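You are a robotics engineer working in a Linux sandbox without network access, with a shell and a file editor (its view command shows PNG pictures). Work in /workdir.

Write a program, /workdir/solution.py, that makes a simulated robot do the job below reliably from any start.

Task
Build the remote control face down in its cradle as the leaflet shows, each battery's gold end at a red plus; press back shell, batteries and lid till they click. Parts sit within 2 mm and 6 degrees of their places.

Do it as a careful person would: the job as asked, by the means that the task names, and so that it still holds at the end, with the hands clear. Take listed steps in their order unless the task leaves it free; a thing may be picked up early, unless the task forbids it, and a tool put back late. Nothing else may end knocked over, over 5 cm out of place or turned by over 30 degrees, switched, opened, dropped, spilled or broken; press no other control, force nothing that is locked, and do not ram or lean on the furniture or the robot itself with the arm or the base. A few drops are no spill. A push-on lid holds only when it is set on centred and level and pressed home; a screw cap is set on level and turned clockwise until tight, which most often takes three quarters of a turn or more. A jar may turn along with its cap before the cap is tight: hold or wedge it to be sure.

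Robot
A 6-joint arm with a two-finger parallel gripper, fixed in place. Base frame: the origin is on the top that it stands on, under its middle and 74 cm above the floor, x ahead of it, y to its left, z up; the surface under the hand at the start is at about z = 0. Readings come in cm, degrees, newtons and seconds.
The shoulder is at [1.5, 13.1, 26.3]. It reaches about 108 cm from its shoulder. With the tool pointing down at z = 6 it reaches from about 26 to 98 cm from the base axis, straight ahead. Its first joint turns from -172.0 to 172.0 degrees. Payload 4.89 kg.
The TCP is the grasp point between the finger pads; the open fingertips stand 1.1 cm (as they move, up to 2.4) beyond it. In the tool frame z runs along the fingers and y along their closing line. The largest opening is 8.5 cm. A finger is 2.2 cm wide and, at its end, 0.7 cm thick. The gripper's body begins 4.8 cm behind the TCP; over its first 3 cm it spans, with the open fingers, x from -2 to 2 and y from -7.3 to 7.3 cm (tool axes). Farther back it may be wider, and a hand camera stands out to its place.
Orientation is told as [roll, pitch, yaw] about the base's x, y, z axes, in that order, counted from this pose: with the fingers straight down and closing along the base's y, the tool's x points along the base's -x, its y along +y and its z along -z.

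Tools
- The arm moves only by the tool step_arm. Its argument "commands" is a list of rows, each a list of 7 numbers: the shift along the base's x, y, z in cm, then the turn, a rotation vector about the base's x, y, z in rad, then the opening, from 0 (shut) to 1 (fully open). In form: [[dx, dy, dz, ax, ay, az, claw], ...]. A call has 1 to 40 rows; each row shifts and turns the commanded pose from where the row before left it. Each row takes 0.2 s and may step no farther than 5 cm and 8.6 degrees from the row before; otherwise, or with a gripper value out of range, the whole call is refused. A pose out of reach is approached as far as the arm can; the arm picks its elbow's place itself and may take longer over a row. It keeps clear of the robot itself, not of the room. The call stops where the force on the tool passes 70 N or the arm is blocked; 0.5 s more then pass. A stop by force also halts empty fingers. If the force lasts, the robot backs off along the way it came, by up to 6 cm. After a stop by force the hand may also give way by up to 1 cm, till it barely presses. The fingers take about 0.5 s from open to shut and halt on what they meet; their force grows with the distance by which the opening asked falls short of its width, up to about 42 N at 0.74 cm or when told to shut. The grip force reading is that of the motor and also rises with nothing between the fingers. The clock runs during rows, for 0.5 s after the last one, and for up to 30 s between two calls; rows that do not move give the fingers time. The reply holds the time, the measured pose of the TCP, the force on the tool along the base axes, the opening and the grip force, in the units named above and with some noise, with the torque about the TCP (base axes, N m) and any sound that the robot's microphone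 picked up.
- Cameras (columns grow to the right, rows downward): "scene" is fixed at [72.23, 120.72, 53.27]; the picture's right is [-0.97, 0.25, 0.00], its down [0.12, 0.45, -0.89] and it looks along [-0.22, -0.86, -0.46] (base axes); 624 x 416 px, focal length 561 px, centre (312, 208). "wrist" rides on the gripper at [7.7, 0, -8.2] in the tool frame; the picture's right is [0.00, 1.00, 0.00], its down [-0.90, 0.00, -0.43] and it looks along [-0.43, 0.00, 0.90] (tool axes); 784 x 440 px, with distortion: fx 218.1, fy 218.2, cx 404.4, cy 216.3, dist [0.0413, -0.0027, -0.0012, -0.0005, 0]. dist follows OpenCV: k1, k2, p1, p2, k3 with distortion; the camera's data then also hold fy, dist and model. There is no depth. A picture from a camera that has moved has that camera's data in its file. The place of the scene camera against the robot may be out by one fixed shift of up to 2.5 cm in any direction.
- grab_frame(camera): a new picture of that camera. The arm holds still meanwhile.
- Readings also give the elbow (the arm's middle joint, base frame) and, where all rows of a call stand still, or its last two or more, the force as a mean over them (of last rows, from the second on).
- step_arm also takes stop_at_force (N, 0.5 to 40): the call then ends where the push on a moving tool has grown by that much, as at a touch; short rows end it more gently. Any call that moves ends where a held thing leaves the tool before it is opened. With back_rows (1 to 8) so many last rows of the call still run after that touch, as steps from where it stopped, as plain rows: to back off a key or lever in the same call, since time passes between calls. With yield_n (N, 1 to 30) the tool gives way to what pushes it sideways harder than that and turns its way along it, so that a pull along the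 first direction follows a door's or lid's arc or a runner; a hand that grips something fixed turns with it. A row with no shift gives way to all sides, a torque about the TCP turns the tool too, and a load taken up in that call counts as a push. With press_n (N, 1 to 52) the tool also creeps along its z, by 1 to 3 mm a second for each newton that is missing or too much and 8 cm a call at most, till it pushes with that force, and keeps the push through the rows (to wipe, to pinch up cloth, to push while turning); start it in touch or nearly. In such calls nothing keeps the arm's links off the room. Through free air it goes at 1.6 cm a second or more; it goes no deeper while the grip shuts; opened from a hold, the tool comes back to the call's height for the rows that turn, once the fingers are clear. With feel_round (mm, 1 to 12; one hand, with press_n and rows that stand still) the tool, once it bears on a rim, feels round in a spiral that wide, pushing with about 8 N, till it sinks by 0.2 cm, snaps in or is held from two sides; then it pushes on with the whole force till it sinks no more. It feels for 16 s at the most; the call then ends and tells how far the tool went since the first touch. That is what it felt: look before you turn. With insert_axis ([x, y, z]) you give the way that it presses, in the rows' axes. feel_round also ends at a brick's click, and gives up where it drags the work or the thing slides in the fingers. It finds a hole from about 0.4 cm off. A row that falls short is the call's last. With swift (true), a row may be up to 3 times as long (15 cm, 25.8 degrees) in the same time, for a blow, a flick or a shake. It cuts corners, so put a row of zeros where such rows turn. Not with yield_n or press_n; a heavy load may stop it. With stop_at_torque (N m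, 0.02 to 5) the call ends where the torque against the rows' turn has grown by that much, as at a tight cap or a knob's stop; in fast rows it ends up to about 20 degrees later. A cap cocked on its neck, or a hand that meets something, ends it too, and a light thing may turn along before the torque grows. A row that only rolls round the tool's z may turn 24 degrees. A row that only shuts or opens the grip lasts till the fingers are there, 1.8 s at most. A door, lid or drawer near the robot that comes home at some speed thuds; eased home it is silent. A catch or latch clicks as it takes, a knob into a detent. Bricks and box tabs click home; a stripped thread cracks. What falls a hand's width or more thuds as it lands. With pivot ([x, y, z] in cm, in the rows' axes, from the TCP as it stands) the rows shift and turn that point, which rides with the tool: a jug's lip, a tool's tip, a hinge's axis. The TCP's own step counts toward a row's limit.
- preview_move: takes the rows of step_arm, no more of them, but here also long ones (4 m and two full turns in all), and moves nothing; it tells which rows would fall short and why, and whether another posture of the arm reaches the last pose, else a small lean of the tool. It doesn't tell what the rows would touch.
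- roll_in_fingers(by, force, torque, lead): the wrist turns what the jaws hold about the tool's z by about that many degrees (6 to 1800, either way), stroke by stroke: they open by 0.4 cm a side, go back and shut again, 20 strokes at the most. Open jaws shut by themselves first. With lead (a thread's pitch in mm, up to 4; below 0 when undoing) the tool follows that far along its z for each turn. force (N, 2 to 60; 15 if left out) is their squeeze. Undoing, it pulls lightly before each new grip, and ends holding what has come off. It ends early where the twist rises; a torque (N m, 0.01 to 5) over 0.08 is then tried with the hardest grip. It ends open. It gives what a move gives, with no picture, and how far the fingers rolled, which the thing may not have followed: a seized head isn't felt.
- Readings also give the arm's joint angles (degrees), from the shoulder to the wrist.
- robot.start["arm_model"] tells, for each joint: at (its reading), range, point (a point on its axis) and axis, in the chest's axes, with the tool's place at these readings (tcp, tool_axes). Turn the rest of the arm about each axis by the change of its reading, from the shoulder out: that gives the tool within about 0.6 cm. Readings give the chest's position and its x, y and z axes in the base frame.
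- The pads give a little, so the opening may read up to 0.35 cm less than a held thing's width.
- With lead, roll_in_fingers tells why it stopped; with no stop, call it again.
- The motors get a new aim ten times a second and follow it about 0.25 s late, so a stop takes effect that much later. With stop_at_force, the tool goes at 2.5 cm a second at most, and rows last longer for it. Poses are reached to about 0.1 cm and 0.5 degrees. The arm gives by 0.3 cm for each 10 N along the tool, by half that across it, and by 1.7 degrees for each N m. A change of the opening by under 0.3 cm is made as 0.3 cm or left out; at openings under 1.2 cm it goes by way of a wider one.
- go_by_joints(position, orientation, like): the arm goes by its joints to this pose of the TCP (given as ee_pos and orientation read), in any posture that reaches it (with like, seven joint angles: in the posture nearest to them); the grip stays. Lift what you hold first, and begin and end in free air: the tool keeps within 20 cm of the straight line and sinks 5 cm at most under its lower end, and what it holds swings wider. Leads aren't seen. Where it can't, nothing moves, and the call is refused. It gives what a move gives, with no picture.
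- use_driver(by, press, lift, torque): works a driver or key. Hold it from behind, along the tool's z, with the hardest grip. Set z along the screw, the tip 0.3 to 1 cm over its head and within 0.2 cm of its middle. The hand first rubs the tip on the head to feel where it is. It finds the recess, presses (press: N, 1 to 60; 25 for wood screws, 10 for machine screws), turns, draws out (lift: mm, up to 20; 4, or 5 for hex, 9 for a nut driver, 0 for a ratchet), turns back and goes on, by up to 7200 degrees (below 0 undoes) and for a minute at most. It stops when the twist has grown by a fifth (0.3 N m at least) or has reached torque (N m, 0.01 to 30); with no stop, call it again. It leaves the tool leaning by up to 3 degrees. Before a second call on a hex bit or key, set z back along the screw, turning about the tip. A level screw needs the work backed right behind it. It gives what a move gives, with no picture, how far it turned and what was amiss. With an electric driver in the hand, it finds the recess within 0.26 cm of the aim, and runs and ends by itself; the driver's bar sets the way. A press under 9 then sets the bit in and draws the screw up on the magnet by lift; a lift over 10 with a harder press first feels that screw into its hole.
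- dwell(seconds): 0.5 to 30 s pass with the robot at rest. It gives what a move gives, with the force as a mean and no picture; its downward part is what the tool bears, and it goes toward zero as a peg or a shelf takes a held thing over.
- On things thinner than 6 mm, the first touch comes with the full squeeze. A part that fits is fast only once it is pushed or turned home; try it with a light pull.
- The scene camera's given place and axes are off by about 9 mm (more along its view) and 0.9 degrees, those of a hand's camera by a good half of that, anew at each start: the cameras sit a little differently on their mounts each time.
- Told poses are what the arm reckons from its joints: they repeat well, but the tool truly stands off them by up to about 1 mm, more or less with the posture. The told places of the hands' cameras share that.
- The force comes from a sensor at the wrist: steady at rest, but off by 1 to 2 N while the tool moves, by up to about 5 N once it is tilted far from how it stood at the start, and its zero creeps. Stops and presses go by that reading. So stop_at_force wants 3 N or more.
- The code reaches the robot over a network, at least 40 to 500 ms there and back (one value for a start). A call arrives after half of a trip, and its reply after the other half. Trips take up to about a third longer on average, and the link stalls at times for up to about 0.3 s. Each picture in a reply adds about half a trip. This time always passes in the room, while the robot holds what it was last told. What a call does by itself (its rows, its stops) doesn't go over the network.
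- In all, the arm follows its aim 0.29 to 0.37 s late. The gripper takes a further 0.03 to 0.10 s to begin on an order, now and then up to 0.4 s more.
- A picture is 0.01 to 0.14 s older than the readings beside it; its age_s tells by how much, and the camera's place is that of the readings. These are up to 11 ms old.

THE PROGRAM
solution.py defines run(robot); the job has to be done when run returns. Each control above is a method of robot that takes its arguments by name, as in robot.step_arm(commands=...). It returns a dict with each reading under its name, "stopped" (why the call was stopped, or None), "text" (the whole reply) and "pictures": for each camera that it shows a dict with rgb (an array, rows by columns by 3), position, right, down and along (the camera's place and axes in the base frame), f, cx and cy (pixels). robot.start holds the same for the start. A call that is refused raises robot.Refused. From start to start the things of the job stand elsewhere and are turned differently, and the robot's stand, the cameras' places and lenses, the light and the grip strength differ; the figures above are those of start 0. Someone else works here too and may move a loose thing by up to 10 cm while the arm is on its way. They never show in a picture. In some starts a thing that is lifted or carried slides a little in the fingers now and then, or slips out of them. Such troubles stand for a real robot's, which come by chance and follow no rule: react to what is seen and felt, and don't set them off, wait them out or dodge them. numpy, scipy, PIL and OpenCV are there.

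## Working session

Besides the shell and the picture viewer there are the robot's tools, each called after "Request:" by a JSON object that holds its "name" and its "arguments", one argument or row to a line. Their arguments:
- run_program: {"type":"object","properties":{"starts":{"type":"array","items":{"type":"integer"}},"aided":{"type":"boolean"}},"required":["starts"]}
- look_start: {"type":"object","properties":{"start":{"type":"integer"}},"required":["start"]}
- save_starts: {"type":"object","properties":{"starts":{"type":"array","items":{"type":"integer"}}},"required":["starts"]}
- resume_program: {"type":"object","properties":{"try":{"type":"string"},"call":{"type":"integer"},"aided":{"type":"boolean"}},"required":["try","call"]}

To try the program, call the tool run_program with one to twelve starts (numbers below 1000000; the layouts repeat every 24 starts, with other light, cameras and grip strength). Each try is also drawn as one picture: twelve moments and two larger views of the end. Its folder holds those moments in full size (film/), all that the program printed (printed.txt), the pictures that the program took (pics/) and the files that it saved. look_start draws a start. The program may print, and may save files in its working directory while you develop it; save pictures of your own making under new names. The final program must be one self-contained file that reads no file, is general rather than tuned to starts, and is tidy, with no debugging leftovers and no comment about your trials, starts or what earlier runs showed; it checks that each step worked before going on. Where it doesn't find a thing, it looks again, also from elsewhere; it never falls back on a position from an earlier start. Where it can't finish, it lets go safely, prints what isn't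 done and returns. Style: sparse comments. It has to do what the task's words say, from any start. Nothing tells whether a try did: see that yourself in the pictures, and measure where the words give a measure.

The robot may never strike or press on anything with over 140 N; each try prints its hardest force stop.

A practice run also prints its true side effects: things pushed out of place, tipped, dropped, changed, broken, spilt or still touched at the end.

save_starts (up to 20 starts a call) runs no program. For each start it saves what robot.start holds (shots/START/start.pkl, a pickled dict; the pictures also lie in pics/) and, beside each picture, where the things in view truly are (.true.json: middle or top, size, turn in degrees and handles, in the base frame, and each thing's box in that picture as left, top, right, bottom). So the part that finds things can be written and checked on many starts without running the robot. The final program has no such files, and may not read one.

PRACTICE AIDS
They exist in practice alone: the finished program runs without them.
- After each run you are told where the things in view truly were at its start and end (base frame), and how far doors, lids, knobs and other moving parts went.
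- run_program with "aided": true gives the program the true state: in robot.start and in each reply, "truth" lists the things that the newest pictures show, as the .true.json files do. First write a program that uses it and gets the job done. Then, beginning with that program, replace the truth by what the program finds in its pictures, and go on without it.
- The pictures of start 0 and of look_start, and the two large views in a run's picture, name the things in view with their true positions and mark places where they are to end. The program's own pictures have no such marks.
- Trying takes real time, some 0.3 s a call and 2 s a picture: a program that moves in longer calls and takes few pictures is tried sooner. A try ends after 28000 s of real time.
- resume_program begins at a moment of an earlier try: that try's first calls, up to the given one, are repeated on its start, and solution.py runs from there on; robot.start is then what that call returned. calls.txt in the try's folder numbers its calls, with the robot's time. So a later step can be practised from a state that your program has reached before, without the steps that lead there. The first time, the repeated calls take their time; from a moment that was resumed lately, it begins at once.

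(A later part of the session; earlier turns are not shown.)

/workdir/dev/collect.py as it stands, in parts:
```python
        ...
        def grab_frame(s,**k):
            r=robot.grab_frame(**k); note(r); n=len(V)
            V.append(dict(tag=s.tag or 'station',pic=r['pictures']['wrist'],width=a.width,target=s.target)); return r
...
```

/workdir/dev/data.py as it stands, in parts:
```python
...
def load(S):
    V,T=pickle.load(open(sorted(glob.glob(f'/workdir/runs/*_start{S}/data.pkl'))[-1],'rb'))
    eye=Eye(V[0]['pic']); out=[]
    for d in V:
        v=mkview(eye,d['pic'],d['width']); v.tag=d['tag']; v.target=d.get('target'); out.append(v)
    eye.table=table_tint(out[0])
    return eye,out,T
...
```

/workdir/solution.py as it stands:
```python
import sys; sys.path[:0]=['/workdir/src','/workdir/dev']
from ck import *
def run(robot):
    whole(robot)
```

Request:
{"name": "run_program", "arguments": {
  "starts": [78,81,82,88,89,95,104,84,85,86,92,94],
  "aided": true
}}

```text
start 78: the program ran to its end; ended at 1061 s after 635 calls; force stops 0; side effects: none; picture: runs/053_start78/film.png
truly, at the start (base frame, cm): front shell middle [79.4, 51.9, 2.2], turned -159.0 degrees; display frame middle [75.2, 35.1, 1.7], turned -138.0 degrees; display middle [69.9, 40.4, 1.7], turned -133.0 degrees; key mat middle [23.4, 26.1, 0.4], turned 71.0 degrees; temperature rocker middle [51.6, 38.9, 0.4], turned -84.0 degrees; power key middle [54.3, 54.2, 0.4], turned 20.0 degrees; infrared window middle [39.1, 30.4, 0.6], turned -89.0 degrees; circuit board middle [49.7, 13.0, 2.1], turned -137.0 degrees; back shell middle [84.7, 45.8, 0.8], turned -126.0 degrees; black battery middle [39.2, 8.9, 1.3], turned 141.0 degrees; black battery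 middle [35.3, 1.0, 0.5], turned -124.0 degrees; battery lid middle [44.5, 3.9, 1.7], turned -135.0 degrees
truly, at the end (base frame, cm): front shell middle [55.8, 23.4, 2.2], turned -135.0 degrees; back shell middle [55.8, 23.4, 3.0], turned -135.0 degrees; battery lid middle [52.7, 26.6, 3.7], turned -135.0 degrees; parts board middle [43.9, 11.5, 0.8], turned -135.0 degrees; parts board middle [67.7, 35.3, 0.8], turned -135.0 degrees; remote control leaflet middle [64.2, -2.5, 13.3], turned -127.0 degrees; clogged filter middle [29.3, -1.7, 0.8], turned -45.0 degrees
The remote control is built.

start 81: the program ran to its end; ended at 1130 s after 639 calls; force stops 1, the hardest at 70 N; side effects: none; picture: runs/053_start81/film.png
truly, at the start (base frame, cm): front shell middle [52.2, 42.3, 1.5], turned -116.0 degrees; display frame middle [72.2, 36.6, 1.7], turned -143.0 degrees; display middle [67.4, 42.3, 1.7], turned -138.0 degrees; key mat middle [36.3, 31.0, 0.4], turned -28.0 degrees; temperature rocker middle [64.5, 5.3, 0.4], turned 159.0 degrees; power key middle [52.9, 37.4, 1.2], turned 89.0 degrees; infrared window middle [34.3, 1.9, 0.6], turned 111.0 degrees; circuit board middle [53.2, 9.5, 2.1], turned -137.0 degrees; back shell middle [82.2, 50.7, 0.8], turned 44.0 degrees; black battery middle [57.2, -1.3, 0.5], turned 103.0 degrees; black battery middle [41.6, -5.7, 0.5], turned -115.0 degrees; battery lid middle [48.0, 0.4, 1.7], turned -135.0 degrees; parts board middle [47.4, 8.0, 0.8], turned -135.0 degrees; clogged filter middle [32.8, -5.2, 0.8], turned -45.0 degrees; remote control leaflet middle [81.7, 1.3, 13.3], turned -138.0 degrees; parts board middle [64.7, 37.5, 0.8], turned -140.0 degrees
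truly, at the end (base frame, cm): front shell middle [59.4, 19.9, 2.2], turned -135.0 degrees; back shell middle [59.4, 19.9, 3.0], turned -135.0 degrees; battery lid middle [56.2, 23.0, 3.7], turned -135.0 degrees; parts board middle [64.7, 37.5, 0.8], turned -140.0 degrees; parts board middle [47.4, 8.0, 0.8], turned -135.0 degrees; remote control leaflet middle [81.7, 1.3, 13.3], turned -138.0 degrees; clogged filter middle [32.8, -5.2, 0.8], turned -45.0 degrees
The remote control is built.

start 82: the program ran to its end; ended at 1015 s after 593 calls; force stops 0; side effects: none; picture: runs/053_start82/film.png
truly, at the start (base frame, cm): front shell middle [71.3, 51.1, 2.2], turned 154.0 degrees; display frame middle [70.8, 31.8, 1.7], turned -147.0 degrees; display middle [66.4, 37.9, 1.7], turned -142.0 degrees; key mat middle [36.1, 15.1, 1.2], turned -17.0 degrees; temperature rocker middle [62.4, 14.1, 0.4], turned -49.0 degrees; power key middle [62.3, 31.7, 1.2], turned -57.0 degrees; infrared window middle [30.6, 22.2, 0.6], turned -174.0 degrees; circuit board middle [46.1, 9.5, 2.1], turned -137.0 degrees; back shell middle [75.4, 48.5, 0.8], turned -115.0 degrees; black battery middle [37.7, 6.7, 1.5], turned -135.0 degrees; black battery middle [54.8, -11.4, 0.5], turned 85.0 degrees; battery lid middle [40.9, 0.3, 1.7], turned -135.0 degrees; parts board middle [63.3, 33.2, 0.8], turned -144.0 degrees; parts board middle [40.4, 8.0, 0.8], turned -135.0 degrees
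truly, at the end (base frame, cm): front shell middle [52.3, 19.9, 2.2], turned -135.0 degrees; back shell middle [52.3, 19.9, 3.0], turned -135.0 degrees; battery lid middle [49.2, 23.0, 3.7], turned -135.0 degrees; parts board middle [40.4, 8.0, 0.8], turned -135.0 degrees; parts board middle [63.3, 33.2, 0.8], turned -144.0 degrees; remote control leaflet middle [78.4, 7.3, 13.3], turned -133.0 degrees; clogged filter middle [25.7, -5.2, 0.8], turned -45.0 degrees
The remote control is built.

start 88: the program ran to its end; ended at 1273 s after 681 calls; force stops 0; side effects: none; picture: runs/053_start88/film.png
truly, at the start (base frame, cm): front shell middle [43.2, 14.5, 1.4], turned 135.0 degrees; display frame middle [82.9, 33.6, 1.7], turned -134.0 degrees; display middle [77.3, 38.6, 1.7], turned -129.0 degrees; key mat middle [38.6, 21.2, 0.4], turned 100.0 degrees; temperature rocker middle [93.5, 34.9, 0.4], turned 71.0 degrees; power key middle [71.6, 57.4, 0.4], turned -157.0 degrees; infrared window middle [45.4, -3.4, 0.6], turned -25.0 degrees; circuit board middle [57.5, 13.1, 2.1], turned -140.0 degrees; back shell middle [87.7, 51.2, 0.8], turned -67.0 degrees; black battery middle [48.7, 9.3, 1.3], turned -11.0 degrees; black battery middle [31.1, 25.4, 0.5], turned -160.0 degrees; battery lid middle [51.9, 4.2, 1.7], turned -138.0 degrees; parts board middle [51.7, 11.8, 0.8], turned -138.0 degrees; parts board middle [75.4, 33.4, 0.8], turned -131.0 degrees; remote control leaflet middle [87.9, 6.9, 13.3], turned -136.0 degrees; clogged filter middle [36.3, -1.7, 0.8], turned -45.0 degrees
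truly, at the end (base frame, cm): front shell middle [62.9, 23.4, 2.2], turned -135.0 degrees; back shell middle [62.9, 23.4, 3.0], turned -135.0 degrees; battery lid middle [59.7, 26.6, 3.7], turned -135.0 degrees; parts board middle [51.7, 11.8, 0.8], turned -138.0 degrees; parts board middle [75.4, 33.4, 0.8], turned -131.0 degrees; remote control leaflet middle [87.9, 6.9, 13.3], turned -136.0 degrees; clogged filter middle [36.3, -1.7, 0.8], turned -45.0 degrees
The remote control is built.

start 89: the program ran to its end; ended at 1439 s after 790 calls; force stops 0; side effects: none; picture: runs/053_start89/film.png
truly, at the start (base frame, cm): front shell middle [80.9, 57.8, 0.6], turned 114.0 degrees; display frame middle [78.9, 38.3, 1.7], turned -134.0 degrees; display middle [73.3, 43.3, 1.7], turned -129.0 degrees; key mat middle [43.0, 36.3, 0.4], turned 17.0 degrees; temperature rocker middle [57.0, 46.0, 0.4], turned 68.0 degrees; power key middle [72.9, 34.3, 1.2], turned 137.0 degrees; infrared window middle [69.4, 21.1, 0.6], turned 98.0 degrees; circuit board middle [51.5, 13.3, 2.1], turned -128.0 degrees; back shell middle [85.8, 47.3, 0.8], turned -119.0 degrees; black battery middle [41.8, 26.5, 0.5], turned 157.0 degrees; black battery middle [34.4, 33.1, 0.5], turned -101.0 degrees; battery lid middle [47.7, 3.5, 1.7], turned -126.0 degrees; parts board middle [46.0, 10.9, 0.8], turned -126.0 degrees; clogged filter middle [32.8, 1.8, 0.8], turned -45.0 degrees
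truly, at the end (base frame, cm): front shell middle [59.4, 26.9, 2.3], turned -135.0 degrees; back shell middle [59.4, 26.9, 3.1], turned -135.0 degrees; battery lid middle [56.2, 30.1, 3.8], turned -135.0 degrees; parts board middle [71.4, 38.0, 0.8], turned -131.0 degrees; parts board middle [46.0, 10.9, 0.8], turned -126.0 degrees; remote control leaflet middle [75.2, 7.6, 13.3], turned -135.0 degrees; clogged filter middle [32.8, 1.8, 0.8], turned -45.0 degrees
The remote control is built.

start 95: the program ran to its end; ended at 1325 s after 638 calls; force stops 0; side effects: none; picture: runs/053_start95/film.png
truly, at the start (base frame, cm): front shell middle [44.5, 28.9, 0.6], turned 99.0 degrees; display frame middle [79.0, 33.3, 1.7], turned -147.0 degrees; display middle [74.6, 39.4, 1.7], turned -142.0 degrees; key mat middle [42.6, 20.3, 0.8], turned -160.0 degrees; temperature rocker middle [85.5, 28.4, 0.4], turned -65.0 degrees; power key middle [66.6, 35.0, 1.2], turned -52.0 degrees; infrared window middle [43.6, -8.6, 0.6], turned -55.0 degrees; circuit board middle [53.5, 10.1, 2.1], turned -138.0 degrees; back shell middle [88.2, 47.0, 0.8], turned -3.0 degrees; black battery middle [34.1, 15.5, 0.5], turned -102.0 degrees; black battery middle [44.0, 5.8, 1.3], turned -38.0 degrees; battery lid middle [48.2, 1.0, 1.7], turned -136.0 degrees; parts board middle [71.5, 34.7, 0.8], turned -144.0 degrees; parts board middle [47.7, 8.6, 0.8], turned -136.0 degrees; remote control leaflet middle [82.5, 3.6, 13.3], turned -143.0 degrees
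truly, at the end (base frame, cm): front shell middle [59.3, 19.8, 2.2], turned -135.0 degrees; back shell middle [59.3, 19.8, 3.0], turned -135.0 degrees; battery lid middle [56.2, 23.0, 3.7], turned -135.0 degrees; parts board middle [47.7, 8.6, 0.8], turned -136.0 degrees; parts board middle [71.5, 34.7, 0.8], turned -144.0 degrees; remote control leaflet middle [82.5, 3.6, 13.3], turned -143.0 degrees; clogged filter middle [32.8, -5.2, 0.8], turned -45.0 degrees
The remote control is built.

start 104: the program ran to its end; ended at 1085 s after 644 calls; force stops 0; side effects: none; picture: runs/053_start104/film.png
truly, at the start (base frame, cm): front shell middle [81.3, 43.3, 2.2], turned -111.0 degrees; display frame middle [71.3, 38.3, 1.7], turned -133.0 degrees; display middle [65.5, 43.2, 1.7], turned -128.0 degrees; key mat middle [28.8, 25.9, 0.4], turned 121.0 degrees; temperature rocker middle [43.4, 37.5, 0.4], turned 75.0 degrees; power key middle [56.9, 31.8, 1.2], turned 51.0 degrees; infrared window middle [33.9, 1.7, 0.6], turned 86.0 degrees; circuit board middle [44.6, 18.4, 2.1], turned -136.0 degrees; back shell middle [80.1, 48.5, 0.8], turned -150.0 degrees; black battery middle [36.2, 15.5, 1.5], turned -134.0 degrees; black battery middle [17.2, 21.7, 0.5], turned 91.0 degrees; battery lid middle [39.5, 9.2, 1.7], turned -134.0 degrees; remote control leaflet middle [63.9, 0.0, 13.3], turned -128.0 degrees; parts board middle [38.9, 16.8, 0.8], turned -134.0 degrees; clogged filter middle [25.7, 1.8, 0.8], turned -45.0 degrees; parts board middle [63.7, 37.9, 0.8], turned -130.0 degrees
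truly, at the end (base frame, cm): front shell middle [52.3, 26.9, 2.2], turned -135.0 degrees; back shell middle [52.3, 26.9, 3.0], turned -135.0 degrees; battery lid middle [49.1, 30.1, 3.7], turned -135.0 degrees; parts board middle [63.7, 37.9, 0.8], turned -130.0 degrees; parts board middle [38.9, 16.9, 0.8], turned -134.0 degrees; remote control leaflet middle [63.9, 0.0, 13.3], turned -128.0 degrees; clogged filter middle [25.7, 1.8, 0.8], turned -45.0 degrees
The remote control is built.

start 84: the program ran to its end; ended at 1086 s after 663 calls; force stops 0; side effects: none; picture: runs/053_start84/film.png
truly, at the start (base frame, cm): front shell middle [40.4, 28.7, 0.6], turned 97.0 degrees; display frame middle [75.2, 28.0, 1.7], turned -138.0 degrees; display middle [69.9, 33.3, 1.7], turned -133.0 degrees; key mat middle [45.5, 16.5, 1.2], turned -20.0 degrees; temperature rocker middle [87.9, 30.4, 0.4], turned -176.0 degrees; power key middle [52.8, 12.1, 0.4], turned 34.0 degrees; infrared window middle [41.4, 23.7, 0.6], turned 87.0 degrees; circuit board middle [49.7, 6.0, 2.1], turned -137.0 degrees; back shell middle [72.7, 52.1, 0.8], turned 101.0 degrees; black battery middle [34.0, 4.6, 1.3], turned -31.0 degrees; black battery middle [30.9, -1.9, 0.5], turned -171.0 degrees; battery lid middle [44.5, -3.2, 1.7], turned -135.0 degrees; parts board middle [67.7, 28.2, 0.8], turned -135.0 degrees; parts board middle [43.9, 4.5, 0.8], turned -135.0 degrees
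truly, at the end (base frame, cm): front shell middle [55.8, 16.3, 2.2], turned -135.0 degrees; back shell middle [55.8, 16.3, 3.0], turned -135.0 degrees; battery lid middle [52.7, 19.5, 3.7], turned -135.0 degrees; parts board middle [43.9, 4.5, 0.8], turned -135.0 degrees; parts board middle [67.7, 28.2, 0.8], turned -135.0 degrees; remote control leaflet middle [79.4, 0.2, 13.3], turned -121.0 degrees; clogged filter middle [29.3, -8.8, 0.8], turned -45.0 degrees
The remote control is built.

start 85: the program ran to its end; ended at 1233 s after 736 calls; force stops 0; side effects: none; picture: runs/053_start85/film.png
truly, at the start (base frame, cm): front shell middle [60.0, 25.2, 2.1], turned 39.0 degrees; display frame middle [75.2, 25.5, 1.7], turned -140.0 degrees; display middle [70.1, 31.0, 1.7], turned -135.0 degrees; key mat middle [38.9, 25.4, 0.4], turned 172.0 degrees; temperature rocker middle [79.8, 22.7, 0.7], turned 135.0 degrees; power key middle [61.8, 41.3, 0.4], turned 31.0 degrees; infrared window middle [42.4, 0.0, 1.4], turned -79.0 degrees; circuit board middle [55.3, 2.8, 2.1], turned -135.0 degrees; back shell middle [75.9, 46.0, 0.8], turned 10.0 degrees; black battery middle [34.1, 15.8, 0.5], turned 141.0 degrees; black battery middle [44.7, -15.3, 0.5], turned -75.0 degrees; battery lid middle [50.4, -6.5, 1.7], turned -133.0 degrees; parts board middle [67.7, 26.0, 0.8], turned -137.0 degrees; parts board middle [49.6, 1.2, 0.8], turned -133.0 degrees; remote control leaflet middle [73.1, -7.5, 13.3], turned -134.0 degrees
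truly, at the end (base frame, cm): front shell middle [55.8, 16.3, 2.2], turned -135.0 degrees; back shell middle [55.8, 16.3, 3.0], turned -135.0 degrees; battery lid middle [52.7, 19.5, 3.7], turned -135.0 degrees; parts board middle [67.6, 25.9, 0.8], turned -137.0 degrees; parts board middle [49.6, 1.2, 0.8], turned -133.0 degrees; remote control leaflet middle [73.1, -7.5, 13.3], turned -134.0 degrees; clogged filter middle [29.3, -8.8, 0.8], turned -45.0 degrees
The remote control is built.

start 86: the program ran to its end; ended at 1018 s after 633 calls; force stops 0; side effects: none; picture: runs/053_start86/film.png
truly, at the start (base frame, cm): front shell middle [61.3, 25.6, 2.1], turned -29.0 degrees; display frame middle [78.8, 31.5, 1.7], turned -138.0 degrees; display middle [73.5, 36.8, 1.7], turned -133.0 degrees; key mat middle [36.4, 17.9, 0.9], turned -159.0 degrees; temperature rocker middle [48.7, 31.7, 0.4], turned 33.0 degrees; power key middle [64.4, 53.6, 0.4], turned 83.0 degrees; infrared window middle [28.8, 16.9, 0.6], turned -3.0 degrees; circuit board middle [50.5, 10.8, 2.1], turned -141.0 degrees; back shell middle [85.3, 44.0, 0.8], turned -135.0 degrees; black battery middle [46.3, 9.8, 1.3], turned -178.0 degrees; black battery middle [46.4, -10.1, 0.5], turned 49.0 degrees; battery lid middle [44.7, 2.1, 1.7], turned -139.0 degrees; remote control leaflet middle [79.7, 0.1, 13.3], turned -145.0 degrees; parts board middle [44.7, 9.7, 0.8], turned -139.0 degrees; parts board middle [71.2, 31.7, 0.8], turned -135.0 degrees; clogged filter middle [32.8, -5.2, 0.8], turned -45.0 degrees
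truly, at the end (base frame, cm): front shell middle [59.4, 19.8, 2.2], turned -135.0 degrees; back shell middle [59.4, 19.8, 3.0], turned -135.0 degrees; battery lid middle [56.2, 23.0, 3.7], turned -135.0 degrees; parts board middle [71.2, 31.7, 0.8], turned -135.0 degrees; parts board middle [44.7, 9.7, 0.8], turned -139.0 degrees; remote control leaflet middle [79.7, 0.1, 13.3], turned -145.0 degrees; clogged filter middle [32.8, -5.2, 0.8], turned -45.0 degrees
The remote control is built.

start 92: the program ran to its end; ended at 136 s after 42 calls; force stops 0; side effects: none; picture: runs/053_start92/film.png
truly, at the start (base frame, cm): front shell middle [85.1, 51.4, 1.8], turned 141.0 degrees; display frame middle [72.4, 36.9, 1.7], turned -137.0 degrees; display middle [67.0, 42.0, 1.7], turned -132.0 degrees; key mat middle [25.4, 20.6, 0.4], turned -146.0 degrees; temperature rocker middle [31.8, 28.5, 0.4], turned -42.0 degrees; power key middle [45.7, 42.9, 0.4], turned -43.0 degrees; infrared window middle [49.5, 7.1, 0.6], turned 86.0 degrees; circuit board middle [46.1, 16.6, 2.1], turned -137.0 degrees; back shell middle [81.9, 45.7, 0.8], turned -144.0 degrees; black battery middle [34.0, 27.4, 0.5], turned 134.0 degrees; black battery middle [29.7, 11.5, 1.1], turned 171.0 degrees; battery lid middle [40.9, 7.4, 1.7], turned -135.0 degrees; remote control leaflet middle [65.2, 5.0, 13.3], turned -135.0 degrees; parts board middle [40.4, 15.1, 0.8], turned -135.0 degrees
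truly, at the end (base frame, cm): front shell middle [87.3, 49.3, 1.7], turned 140.0 degrees; display frame middle [72.4, 36.9, 1.7], turned -137.0 degrees; display middle [67.0, 42.0, 1.7], turned -132.0 degrees; key mat middle [25.4, 20.6, 0.4], turned -146.0 degrees; temperature rocker middle [31.8, 28.5, 0.4], turned -42.0 degrees; power key middle [45.7, 42.9, 0.4], turned -43.0 degrees; infrared window middle [49.5, 7.1, 0.6], turned 86.0 degrees; circuit board middle [46.1, 16.6, 2.1], turned -137.0 degrees; back shell middle [81.9, 45.7, 0.8], turned -144.0 degrees; black battery middle [34.0, 27.4, 0.5], turned 134.0 degrees; black battery middle [29.7, 11.5, 1.1], turned 171.0 degrees; battery lid middle [40.9, 7.4, 1.7], turned -135.0 degrees; parts board middle [64.9, 36.9, 0.8], turned -134.0 degrees
Stopped: the arm did not get to where it was sent. Not built in: circuit board, battery lid, front shell, back shell, display, display frame, key mat, rocker, power key, infrared window, first battery, second battery.

start 94: the program ran to its end; ended at 1175 s after 708 calls; force stops 0; side effects: none; picture: runs/053_start94/film.png
truly, at the start (base frame, cm): front shell middle [88.6, 45.2, 2.2], turned 41.0 degrees; display frame middle [79.1, 26.6, 1.7], turned -132.0 degrees; display middle [73.2, 31.3, 1.7], turned -127.0 degrees; key mat middle [45.9, 33.5, 0.4], turned -3.0 degrees; temperature rocker middle [61.6, 53.4, 0.4], turned 71.0 degrees; power key middle [61.1, 6.6, 0.4], turned -46.0 degrees; infrared window middle [41.8, -7.1, 1.4], turned -67.0 degrees; circuit board middle [52.7, 2.0, 2.1], turned -137.0 degrees; back shell middle [90.9, 37.9, 0.8], turned -1.0 degrees; black battery middle [44.3, -0.9, 1.5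], turned -135.0 degrees; black battery middle [25.9, 13.2, 0.5], turned 61.0 degrees; battery lid middle [47.6, -7.2, 1.7], turned -135.0 degrees; parts board middle [71.5, 26.0, 0.8], turned -129.0 degrees; parts board middle [47.0, 0.4, 0.8], turned -135.0 degrees
truly, at the end (base frame, cm): front shell middle [55.8, 16.3, 2.2], turned -135.0 degrees; infrared window middle [65.3, 6.2, 0.4], turned -149.0 degrees; back shell middle [55.8, 16.3, 3.0], turned -135.0 degrees; battery lid middle [52.6, 19.4, 3.7], turned -135.0 degrees; parts board middle [47.0, 0.5, 0.8], turned -135.0 degrees; parts board middle [71.5, 26.0, 0.8], turned -129.0 degrees; remote control leaflet middle [75.6, -1.9, 13.3], turned -134.0 degrees; clogged filter middle [29.3, -8.8, 0.8], turned -45.0 degrees
The remote control is built.
```

```bash
cd /workdir; W=500 dev/S 053; for r in runs/053_*; do echo ${r##*start} $(grep AUDIT $r/log.txt | cut -c7-); done
```

```text
78(L6) [circuit_board] stuck .36; [back_shell] stuck .26; [first_battery] T: has slipped out; near .56 (38.97 20.49 1.40 y-28.4 t0.0); near .31 (38.96 8.62 1.80 y-40.5 t0.0); [second_battery] coax (-.01 .25 .00 y-.3 t0.0) -.08; [battery_lid] END;
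81(L9) [infrared_window] shift; FORCE call 333 stopped in row 3: the force on the tool passed its limit at 70 N (the ; [back_shell] stuck .23; [second_battery] coax (-.04 .18 .00 y-.0 t0.0) -.08; [battery_lid] END;
82(L10) [second_battery] travel 2.00 1.33; [battery_lid] END;
84(L12) [rocker] travel 2.00 1.61; [power_key] shift; [key_mat] shift; [back_shell] stuck .27; [first_battery] shift; [battery_lid] END;
85(L13) [display_frame] T: has slipped out; [rocker] shift; T:fingers do not get round the ; shift; T: has moved; shift; T: has moved; shift; [back_shell] stuck .30; [battery_lid] SLID .29 [.02 .52 .02] [-.02 .00 -.17]; END;
86(L14) [key_mat] shift; [infrared_window] shift; [battery_lid] END;
88(L16) [rocker] shift; [power_key] T: has moved; near .80 (68.84 62.98 1.00 y0.0 t180.0); [infrared_window] T:arm did not get to where it was sent; [back_shell] stuck .20; [first_battery] shift; [battery_lid] END;
89(L17) [power_key] T:fingers do not get round the ; [infrared_window] shift; [circuit_board] coax (.05 -.09 .00 y-1.0 t0.0) .00; coax (.08 -.06 .00 y0.3 t0.0) -.04; coax (.10 -.03 .00 y0.8 t0.0) -.03; [back_shell] stuck .43; coax (-.05 -.08 .00 y-.2 t0.0) -.02; coax (.04 -.06 .00 y-.3 t0.0) .00; coax (-.01 -.07 .00 y-.2 t0.0) .02; [battery_lid] END;
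92(L20) [front_shell] STOPPED the arm did not get to where it was sent; END;
94(L22) [front_shell] shift; [circuit_board] coax (-.29 -.03 .00 y0.6 t0.0) -.04; [first_battery] coax (.06 .21 .00 y0.2 t0.0) .03; [second_battery] shift; [battery_lid] END;
95(L23) [key_mat] shift; [back_shell] stuck .24; [battery_lid] END;
104(L8) [infrared_window] shift; [first_battery] shift; [battery_lid] END;
104 frame .1 0 z2.0 y0 t0 | display .1 0 z2.1 y0 t0 | rocker .1 0 z1.8 y-180 t0 | key .1 0 z1.8 y-179 t0 | mat 0 0 z1.8 y0 t0 | window .1 0 z2.4 y0 t0 | board 0 0 z2.7 y0 t0 | shell 0 0 z3.0 y0 t0 | lid .1 0 z3.9 y0 t0 | bat .8 .2 z3.1 y0 | bat -.6 -.1 z3.1 y-179
78 frame 0 -.1 z2.0 y0 t0 | display 0 -.1 z2.1 y-1 t0 | rocker 0 0 z1.8 y0 t0 | key .1 -.1 z1.8 y-180 t0 | mat 0 0 z1.8 y0 t0 | window 0 -.1 z2.4 y0 t0 | board .1 0 z2.7 y0 t0 | shell 0 0 z3.0 y0 t0 | lid .1 0 z3.9 y0 t0 | bat .7 .1 z3.1 y179 | bat -.7 -.2 z3.1 y0
81 frame -.1 0 z2.0 y0 t0 | display 0 .1 z2.1 y0 t0 | rocker -.1 0 z1.8 y0 t0 | key -.1 0 z1.8 y-180 t0 | mat -.1 -.1 z1.8 y0 t0 | window 0 -.1 z2.4 y0 t0 | board -.1 0 z2.7 y0 t0 | shell 0 0 z3.0 y0 t0 | lid -.1 0 z3.9 y0 t0 | bat -.8 -.1 z3.1 y-179 | bat .6 .2 z3.1 y0
82 frame -.1 0 z2.0 y0 t0 | display 0 .1 z2.1 y0 t0 | rocker 0 0 z1.8 y-1 t0 | key -.1 0 z1.8 y-180 t0 | mat 0 0 z1.8 y0 t0 | window -.1 0 z2.4 y0 t0 | board 0 0 z2.7 y0 t0 | shell 0 0 z3.0 y0 t0 | lid -.1 0 z3.9 y0 t0 | bat -.8 -.1 z3.1 y-179 | bat .6 .2 z3.1 y1
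84 frame 0 -.1 z2.0 y0 t0 | display -.1 0 z2.1 y1 t0 | rocker 0 0 z1.8 y0 t0 | key -.1 0 z1.8 y-179 t0 | mat -.1 -.1 z1.8 y0 t0 | window -.1 0 z2.4 y0 t0 | board -.1 0 z2.7 y0 t0 | shell 0 0 z3.0 y0 t0 | lid 0 0 z3.9 y1 t0 | bat .7 .1 z3.1 y1 | bat -.7 -.2 z3.1 y-180
85 frame 0 -.1 z2.0 y0 t0 | display .1 0 z2.1 y0 t0 | rocker 0 0 z1.8 y-180 t0 | key 0 0 z1.8 y-180 t0 | mat 0 0 z1.8 y0 t0 | window .1 0 z2.4 y0 t0 | board 0 0 z2.7 y0 t0 | shell 0 0 z3.0 y0 t0 | lid 0 0 z3.9 y0 t0 | bat .8 .2 z3.1 y1 | bat -.7 -.2 z3.1 y-180
86 frame 0 .1 z2.0 y0 t0 | display 0 .1 z2.1 y0 t0 | rocker .1 0 z1.8 y-180 t0 | key -.1 0 z1.8 y-180 t0 | mat .1 .1 z1.8 y0 t0 | window 0 .1 z2.4 y0 t0 | board 0 0 z2.7 y0 t0 | shell 0 0 z3.0 y0 t0 | lid .1 0 z3.9 y0 t0 | bat .8 .2 z3.1 y1 | bat -.6 -.1 z3.1 y-179
88 frame 0 .1 z2.0 y0 t0 | display 0 .1 z2.1 y0 t0 | rocker -.1 0 z1.8 y0 t0 | key -.1 0 z1.8 y0 t0 | mat 0 0 z1.8 y0 t0 | window -.1 0 z2.4 y0 t0 | board 0 0 z2.7 y0 t0 | shell 0 0 z3.0 y0 t0 | lid 0 .1 z3.9 y1 t0 | bat -.8 -.1 z3.1 y0 | bat .7 .2 z3.1 y1
89 frame 0 -.1 z2.2 y0 t1 | display .1 -.1 z2.2 y0 t1 | rocker 0 0 z1.9 y-180 t1 | key 0 0 z1.9 y179 t1 | mat 0 -.3 z1.6 y0 t1 | window 0 -.1 z2.6 y0 t1 | board 0 -.1 z2.9 y0 t1 | shell 0 0 z3.1 y0 t1 | lid 0 0 z3.9 y1 t1 | bat -.7 -.2 z3.1 y-179 | bat .7 .1 z3.1 y1
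92 frame 3.4 14.1 z1.7 y83 t0 | display 10.9 13.6 z1.7 y88 t0 | rocker 30.9 50.6 z0.4 y178 t0 | key 26.0 29.7 z0.4 y177 t0 | mat 29.0 61.8 z0.4 y74 t0 | window 1.8 48.9 z0.6 y-54 t0 | board 10.5 49.7 z2.1 y83 t0 | shell 1.8 6.2 z0.8 y76 t0 | lid 8.6 66.4 z1.7 y85 t0 | bat 26.8 55.5 z0.5 y-6 | bat 19.8 70.5 z1.1 y31
94 frame 0 -.1 z2.0 y0 t0 | display .1 0 z2.1 y0 t0 | rocker 0 0 z1.8 y-180 t0 | key -.1 0 z1.8 y-179 t0 | mat 0 0 z1.8 y0 t0 | window .4 6.1 z0.4 y-14 t90 | board .1 0 z2.7 y0 t0 | shell 0 0 z3.0 y0 t0 | lid 0 .1 z3.9 y0 t0 | bat -.6 -.1 z3.1 y-179 | bat .8 .2 z3.1 y1
95 frame -.1 0 z2.0 y0 t0 | display -.1 0 z2.1 y0 t0 | rocker -.1 0 z1.8 y-180 t0 | key -.1 0 z1.8 y-180 t0 | mat -.1 0 z1.8 y0 t0 | window -.1 -.1 z2.4 y0 t0 | board -.1 0 z2.7 y0 t0 | shell 0 0 z3.0 y0 t0 | lid 0 0 z3.9 y0 t0 | bat -.8 -.1 z3.1 y-179 | bat .6 .2 z3.1 y-179
```

```bash
cd /workdir; dev/L 053_start92 | cut -c1-200; tail -16 runs/053_start92/texts.txt | cut -c1-420
```

```text
stock [[filter .62] [circuit b .89] [battery l .91] [front she .59] [back shel .70] [display .93] [display f .39] [key mat .55] [rocker .47] [power key .69] [infrared  .59] [first bat .43] [second ba 
== checkpoint front_shell call 27
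inspect front shell .35 (81.90 45.88 .74 y35.8 t2.1) # 1
!STOPPED the arm did not get to where it was sent
AUDIT frame 3.4 14.1 z1.7 y83 t0 | display 10.9 13.6 z1.7 y88 t0 | rocker 30.9 50.6 z0.4 y178 t0 | key 26.0 29.7 z0.4 y177 t0 | mat 29.0 61.8 z0.4 y74 t0 | window 1.8 48.9 z0.6 y-54 t0 | board 10.5 49
END
27 grab_frame taken ['taken']
28 step_arm  ["joints allow a turn about the tool's z of"]
29 grab_frame taken ['taken']
30 step_arm  ["joints allow a turn about the tool's z of"]
31 grab_frame taken ['taken']
32 step_arm  ["joints allow a turn about the tool's z of"]
33 step_arm  ["joints allow a turn about the tool's z of"]
34 grab_frame taken ['taken']
35 step_arm out of reach, approached as far as the arm can: row 5 (row 5: joint 6 at its end (1 is at the shoulder); short by 0.5 cm and 4.0 degrees) ['out of reach, approached as far as the arm can', "joints allow a turn about the tool's z of"]
36 step_arm out of reach, approached as far as the arm can: row 5 (row 5: joint 6 at its end (1 is at the shoulder); short by 0.7 cm and 7.0 degrees) ['out of reach, approached as far as the arm can', "joints allow a turn about the tool's z of"]
37 step_arm out of reach, approached as far as the arm can: row 9 (row 9: joint 6 at its end (1 is at the shoulder); short by 0.4 cm and 8.0 degrees) ['out of reach, approached as far as the arm can', "joints allow a turn about the tool's z of"]
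38 step_arm out of reach, approached as far as the arm can: row 2 (row 2: joint 6 at its end (1 is at the shoulder); short by 1.6 cm and 7.0 degrees) ['out of reach, approached as far as the arm can', "joints allow a turn about the tool's z of"]
39 step_arm out of reach, approached as far as the arm can: row 3 (row 3: joint 6 at its end (1 is at the shoulder); short by 1.3 cm and 7.0 degrees) ['out of reach, approached as far as the arm can', "joints allow a turn about the tool's z of"]
40 step_arm out of reach, approached as far as the arm can: row 4 (row 4: joint 6 at its end (1 is at the shoulder); short by 0.6 cm and 7.0 degrees) ['out of reach, approached as far as the arm can', "joints allow a turn about the tool's z of"]
41 step_arm  ["joints allow a turn about the tool's z of"]
42 step_arm  ["joints allow a turn about the tool's z of"]
```

```bash
cd /workdir; dev/L 053_start94 | sed -n '/checkpoint infrared/,/checkpoint first_battery/p' | cut -c1-170; echo; dev/L 053_start89 | sed -n '/checkpoint key_mat/,/checkpoint first_battery/p' | cut -c1-150 | tr '\n' ';' 
```

```text
== checkpoint infrared_window call 346
inspect infrared window .64 (41.77 -7.14 .82 y-66.7 t0.9) # 26
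outward (41.77 -7.13 .80 y-66.4 t0.9) .08
take infrared window .74 (41.74 -7.12 .81 y-66.7 t0.0) .03 .14
at grip [.00 .01 .01] None
gripped .80 .78 23.60 [-.50 .60 3.10]
hold .11 [.00 .00 .47] [-.11 -.03 .00] .80 23.10 # 27 # 28
put (-.05 .02 .12 y0.1 t0.1) [-.30 .10 1.00]
sighted .53 (.00 .00 .00 y-.2 t0.0) # 29
touch .00
== checkpoint circuit_board call 402
inspect circuit board .84 (52.71 1.94 1.55 y-136.8 t0.3) # 30
take circuit board .70 (52.69 1.93 1.56 y-136.8 t0.0) .02 .04
at grip [-.04 -.04 -.01] None
gripped 1.20 1.18 17.90 [-.40 .20 .90]
hold .40 [.00 .00 -.04] [-.03 -.02 .00] 1.20 18.10 # 31 # 32
put (-.01 -.04 .04 y-.3 t0.0) [-1.90 -.10 5.30]
sighted .75 (-.04 -.04 .00 y-.1 t0.0) # 33
touch .11
inspect circuit board .73 (57.28 15.20 2.33 y-134.4 t3.0) # 34
touch -.26
!coax (-.29 -.03 .00 y0.6 t0.0) -.04
sighted .77 (-.04 -.07 .00 y-.2 t0.0) # 35
touch .00
touch -.01
== checkpoint back_shell call 472
inspect back shell .82 (90.95 37.87 -.01 y-1.1 t0.2) # 36
take back shell .78 (90.97 37.84 -.01 y-1.1 t0.0) .04 .03
at grip [-.02 -.09 -.03] None
gripped 5.52 5.48 17.60 [-1.00 .20 3.70]
hold .59 [.00 .03 .21] [-.01 .00 -.05] 5.52 17.20 # 37 # 38
put (.03 .01 .18 y0.1 t0.2) [-.40 .20 5.00]
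sighted .77 (.02 .00 .00 y-.2 t0.0) # 39
touch .15
press 15 -.06
heard snap
press 30 -.22
touch .03
plus [[-.29 -.02] [-.02 -.33]]
== checkpoint first_battery call 520

== checkpoint key_mat call 288;inspect key mat .75 (43.09 36.17 -.07 y17.3 t0.2) # 23;take key mat .75 (43.09 36.19 -.07 y17.3 t0.0) .02 .18;ground .05;at grip [-.03 .05 .01] None;gripped 5.59 5.60 15.00 [.20 -.40 -.10];hold .30 [.00 .00 .30] [.00 .00 .00] 5.59 14.70 # 24 # 25;put (-.02 .00 .91 y-.1 t0.3) [.20 -.80 -.80];sighted .54 (.07 .01 .00 y0.2 t0.0) # 26;touch .02;== checkpoint infrared_window call 328;inspect infrared window .60 (69.49 21.00 .00 y-81.5 t0.3) # 27;shift 2.03 [(69.62 20.14 2.48 y180.0 t180.0) (42.99 41.56 2.52 y0.0 t180.0) (42.36 40.95 .05 y43.6 t0.0)];take infrared window .79 (69.48 20.98 .00 y-81.1 t0.0) .02 .32;ground -.03;at grip [-.03 .01 .01] stopped in row 13: the force on the tool changed by as much as was asked; the commanded pose now lies on the row's line, as far;gripped .80 .79 42.70 [.30 -1.10 -.10];inspect infrared window .78 (42.41 40.91 .01 y-135.9 t0.4) # 28;outward (42.41 40.92 .01 y-136.0 t0.3) .03;take infrared window .72 (42.40 40.96 .01 y-135.9 t0.0) .04 .06;at grip [.02 .04 .03] None;gripped .80 .78 20.40 [-.20 -.70 -.30];hold .02 [.00 .00 1.29] [-.05 -.02 .00] .80 20.80 # 29 # 30;put (-.03 -.01 .07 y-.1 t0.1) [-.30 -1.00 2.20];sighted .65 (.01 .02 .00 y-.8 t0.0) # 31;touch .02;== checkpoint circuit_board call 399;inspect circuit board .84 (51.52 13.23 1.55 y-128.3 t0.4) # 32;take circuit board .70 (51.52 13.23 1.54 y-128.3 t0.0) .00 .02;at grip [.02 .05 -.03] None;gripped 1.21 1.18 22.70 [.00 -.90 -.40];hold .42 [.00 .00 .44] [-.01 .00 .00] 1.21 23.20 # 33 # 34;put (-.03 -.04 -.01 y-.1 t0.3) [-.50 -1.00 2.10];sighted .69 (.04 -.09 .00 y-.8 t0.0) # 35;touch .12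;inspect circuit board .77 (60.57 25.62 2.36 y-135.7 t1.5) # 36;touch -.20;!coax (.05 -.09 .00 y-1.0 t0.0) .00;sighted .69 (.03 -.06 .00 y0.1 t0.0) # 37;touch .14;inspect circuit board .76 (60.57 25.59 2.45 y-134.5 t2.9) # 38;touch -.19;!coax (.08 -.06 .00 y0.3 t0.0) -.04;sighted .70 (.05 -.03 .00 y0.2 t0.0) # 39;touch .12;inspect circuit board .75 (60.58 25.54 2.43 y-133.9 t3.1) # 40;touch -.17;!coax (.10 -.03 .00 y0.8 t0.0) -.03;sighted .69 (.11 -.01 .00 y-.1 t0.0) # 41;touch .12;touch .12;== checkpoint back_shell call 514;inspect back shell .86 (85.87 47.23 .02 y-118.6 t0.4) # 42;take back shell .86 (85.88 47.23 .04 y-118.6 t0.0) .01 .02;at grip [.04 -.05 .03] None;gripped 5.53 5.48 15.90 [.00 -.90 -.10];hold .59 [.23 .01 -.22] [-.01 .03 -.03] 5.53 16.10 # 43;!stuck .43;[-.07 .16 -.30] stopped in row 2: it sank and bears agai # 44;put (-.07 -.12 .23 y-.3 t0.5) [-.40 -2.50 .60];sighted .74 (-.05 -.11 .00 y-.2 t0.0) # 45;touch .27;touch .27;inspect back shell .66 (59.37 26.95 2.43 y-134.9 t1.3) # 46;touch -.17;!coax (-.05 -.08 .00 y-.2 t0.0) -.02;sighted .73 (.04 -.09 .00 y-.3 t0.0) # 47;touch .29;touch .27;inspect back shell .67 (59.34 26.86 2.41 y-135.1 t1.0) # 48;touch -.14;!coax (.04 -.06 .00 y-.3 t0.0) .00;sighted .73 (.01 -.11 .00 y-.2 t0.0) # 49;touch .29;touch .28;inspect back shell .66 (59.36 26.91 2.42 y-134.9 t0.9) # 50;touch -.17;!coax (-.01 -.07 .00 y-.2 t0.0) .02;sighted .73 (.03 -.11 .00 y-.2 t0.0) # 51;touch .24;press 15 -.02;press 30 -.07;heard snap;press 42 -.18;touch .14;plus [[-.40 -.03] [-.03 -.45]];== checkpoint first_battery call 635;
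```

```bash
cd /workdir; python3 - <<'E'
import pickle
s=pickle.load(open('shots/0/start.pkl','rb')); m=s['arm_model']; print(m['range'],m['at'])
E
sed -n '30,37p' runs/053_start92/calls.txt | cut -c1-260; dev/L 053_start81 | sed -n '/checkpoint infrared/,/checkpoint circuit/p' | cut -c1-190 | head -14; sed -n '329,335p' runs/053_start81/texts.txt | cut -c1-300; grep -c "at its end" runs/05*/texts.txt runs/047*/texts.txt | grep -v ":0"
```

```text
[[-170.0, 170.0], [-95.0, 112.0], [0.0, 0.0], [2.0, 164.0], [-66.0, 273.0], [-170.0, 170.0], [-175.0, 175.0]] [18.87, -1.64, 0.0, 113.09, 111.42, 89.99, 18.89]
30 99.8 s step_arm
31 100.2 s grab_frame
32 109.5 s step_arm
33 110.8 s step_arm
34 111.3 s grab_frame
35 122.6 s step_arm
36 124.7 s step_arm
37 127.6 s step_arm
== checkpoint infrared_window call 317
inspect infrared window .66 (34.31 1.82 .02 y111.4 t0.7) # 25
shift 1.44 [(34.37 1.64 2.65 y-69.0 t165.0) (42.46 42.54 2.68 y45.1 t165.0) (42.32 42.39 .05 y-134.6 t0.0)]
take infrared window .83 (34.29 1.81 .02 y111.4 t0.0) .02 .13
ground -.01
at grip [-.05 -.01 .00] stopped in row 11: the force on the tool changed by as much as was asked; the commanded pose now lies on the row's line, as far along as the tool got
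!FORCE call 333 stopped in row 3: the force on the tool passed its limit at 70 N (the 
gripped .79 .79 31.00 [-.60 -.80 -.50]
inspect infrared window .74 (42.30 42.34 .03 y-135.1 t0.4) # 26
outward (42.30 42.34 .02 y-134.8 t0.3) .03
take infrared window .69 (42.31 42.33 .03 y-134.8 t0.0) .01 .10
at grip [-.08 .03 -.03] None
gripped .79 .78 29.00 [.10 -.50 .40]
hold -.03 [.00 .00 -2.01] [-.03 .04 .00] .79 29.30 # 27 # 28
329 grab_frame taken ['taken']
330 step_arm  ["joints allow a turn about the tool's z of"]
331 step_arm  ["joints allow a turn about the tool's z of"]
332 step_arm stopped in row 11: the force on the tool changed by as much as was asked; the commanded pose now lies on the row's line, as far along as the tool got ["joints allow a turn about the tool's z of", 'stopped in row 11']
333 step_arm stops so far: 1, the hardest at 70 N | stopped in row 3: the force on the tool passed its limit at 70 N (the readings are from after the stop); the commanded pose is now the measured one ["joints allow a turn about the tool's z of", 'stops so far', 'stopped in row 3']
334 step_arm stops so far: 1, the hardest at 70 N ["joints allow a turn about the tool's z of", 'stops so far']
335 step_arm stops so far: 1, the hardest at 70 N ["joints allow a turn about the tool's z of", 'stops so far']
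runs/053_start88/texts.txt:3
runs/053_start92/texts.txt:6
runs/053_start94/texts.txt:2
```

```bash
cd /workdir; dev/P 053_start94:29,31,32,33,34,35,37,38
```

```text
(no output)
```

View /workdir/tmp/s.png

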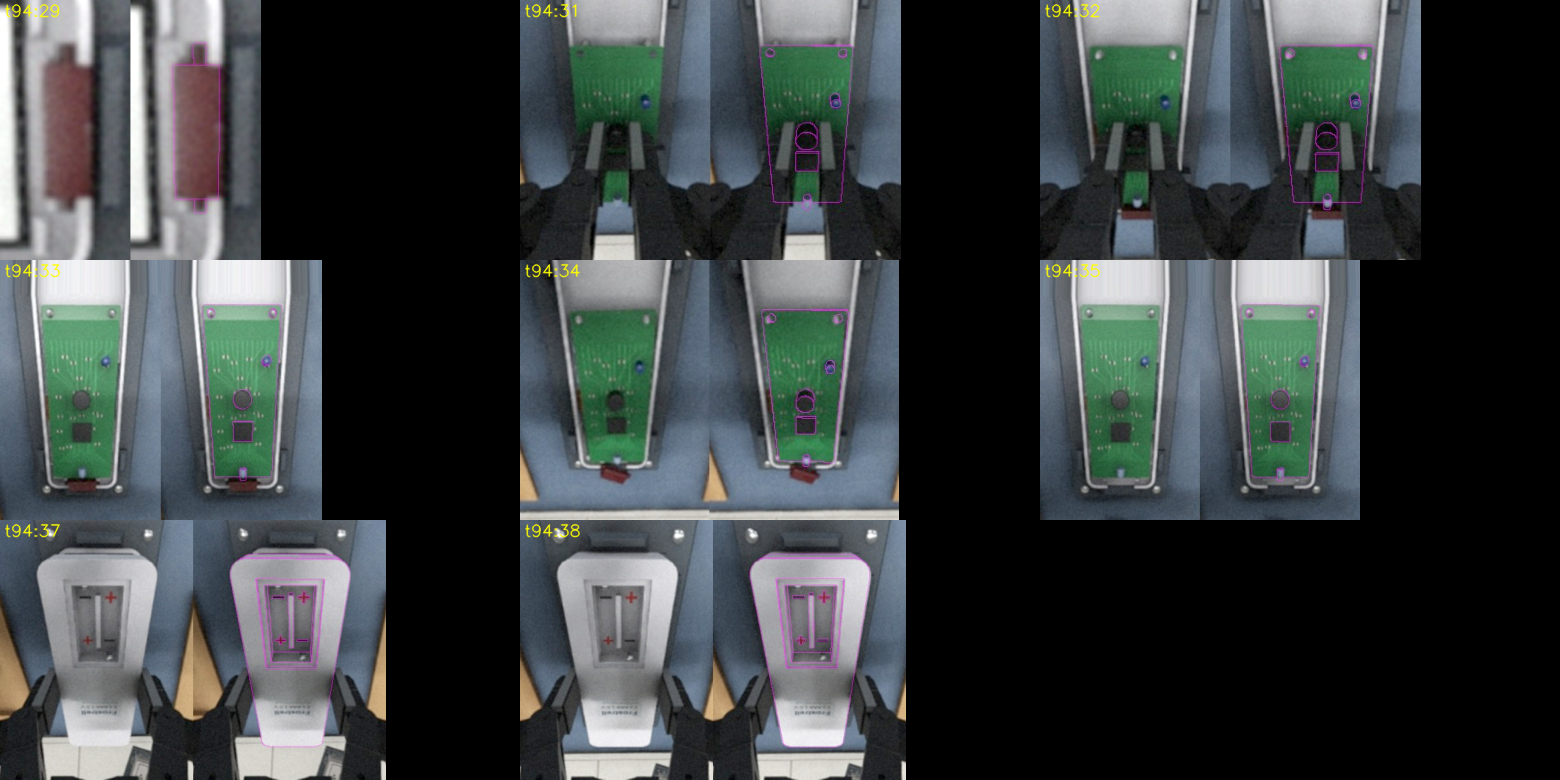

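```bash
cd /workdir; dev/P 053_start89:25,26,31,33,34,35,36,41,43; sed -n '/^4[01][0-9] /p;/^42[0-9] /p' runs/053_start89/texts.txt | grep -v "step_arm  \[\|grab_frame" | cut -c1-200
```

```text
(no output)
```

View /workdir/tmp/s.png

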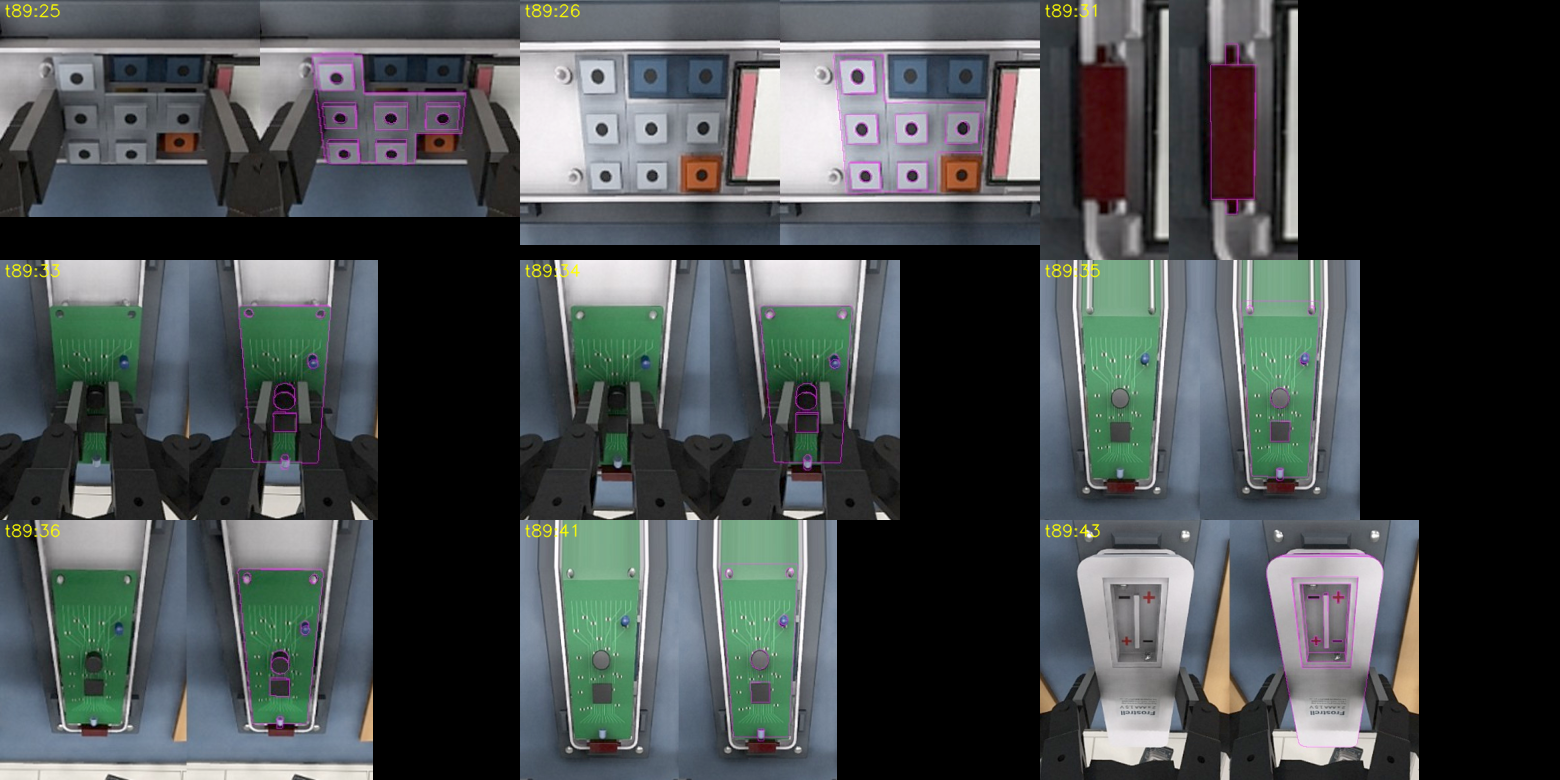

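```bash
cd /workdir; sed -n '418,450p' runs/053_start89/texts.txt | cut -c1-60 | sed 's/\["joints.*//; s/grab_frame.*/G/; s/step_arm/S/' | tr '\n' ';'; echo; sed -n '418,450p' runs/053_start89/calls.txt | cut -d' ' -f1,2 | tr '\n' ';'; echo; sed -n '420,450p' runs/053_start94/texts.txt | cut -c1-60 | sed 's/\["joints.*//; s/grab_frame.*/G/; s/step_arm/S/' | tr '\n' ';'
cat > dev/peek.py <<'E'
import numpy as np
def run(robot):
    r=robot.start; print('at',r.get('ee_pos'),r.get('ft_force'),r.get('width'))
    out=robot.grab_frame(camera='wrist')
    print(' | '.join('%s %s t%s'%(t['name'].split()[-1],t['centre'],t['tilt']) for t in out['truth'] if t['name'] in('front shell','key mat','circuit board','infrared window','display')))
E
cp dev/peek.py solution.py
```

```text
418 S  ;419 S  ;420 S  ;421 G;422 S  ;423 S  ;424 S  ;425 S  ;426 S  ;427 S  ;428 S  ;429 S  ;430 S  ;431 S  ;432 S  ;433 G;434 S  ;435 S  ;436 S  ;437 S  ;438 S  ;439 G;440 S  ;441 G;442 S  ;443 G;444 S  ;445 S  ;446 S stopped in row 8: the force on the tool changed;447 S  ;448 S  ;449 G;450 S  ;
418 752.4;419 753.6;420 756.6;421 756.8;422 758.5;423 760.1;424 761.8;425 763.4;426 765.0;427 766.6;428 768.1;429 769.8;430 771.4;431 773.0;432 775.2;433 775.4;434 777.5;435 779.1;436 780.3;437 781.7;438 783.9;439 784.0;440 785.5;441 785.7;442 787.2;443 787.3;444 790.3;445 791.9;446 794.3;447 795.9;448 798.5;449 798.7;450 800.8;
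420 S  ;421 S  ;422 S  ;423 G;424 S  ;425 S  ;426 S  ;427 S  ;428 S  ;429 S  ;430 S  ;431 S  ;432 S  ;433 G;434 S  ;435 S  ;436 S  ;437 S  ;438 S  ;439 G;440 S  ;441 G;442 S  ;443 G;444 S  ;445 S  ;446 S stopped in row 10: the force on the tool change;447 S  ;448 S  ;449 G;450 S  ;
```

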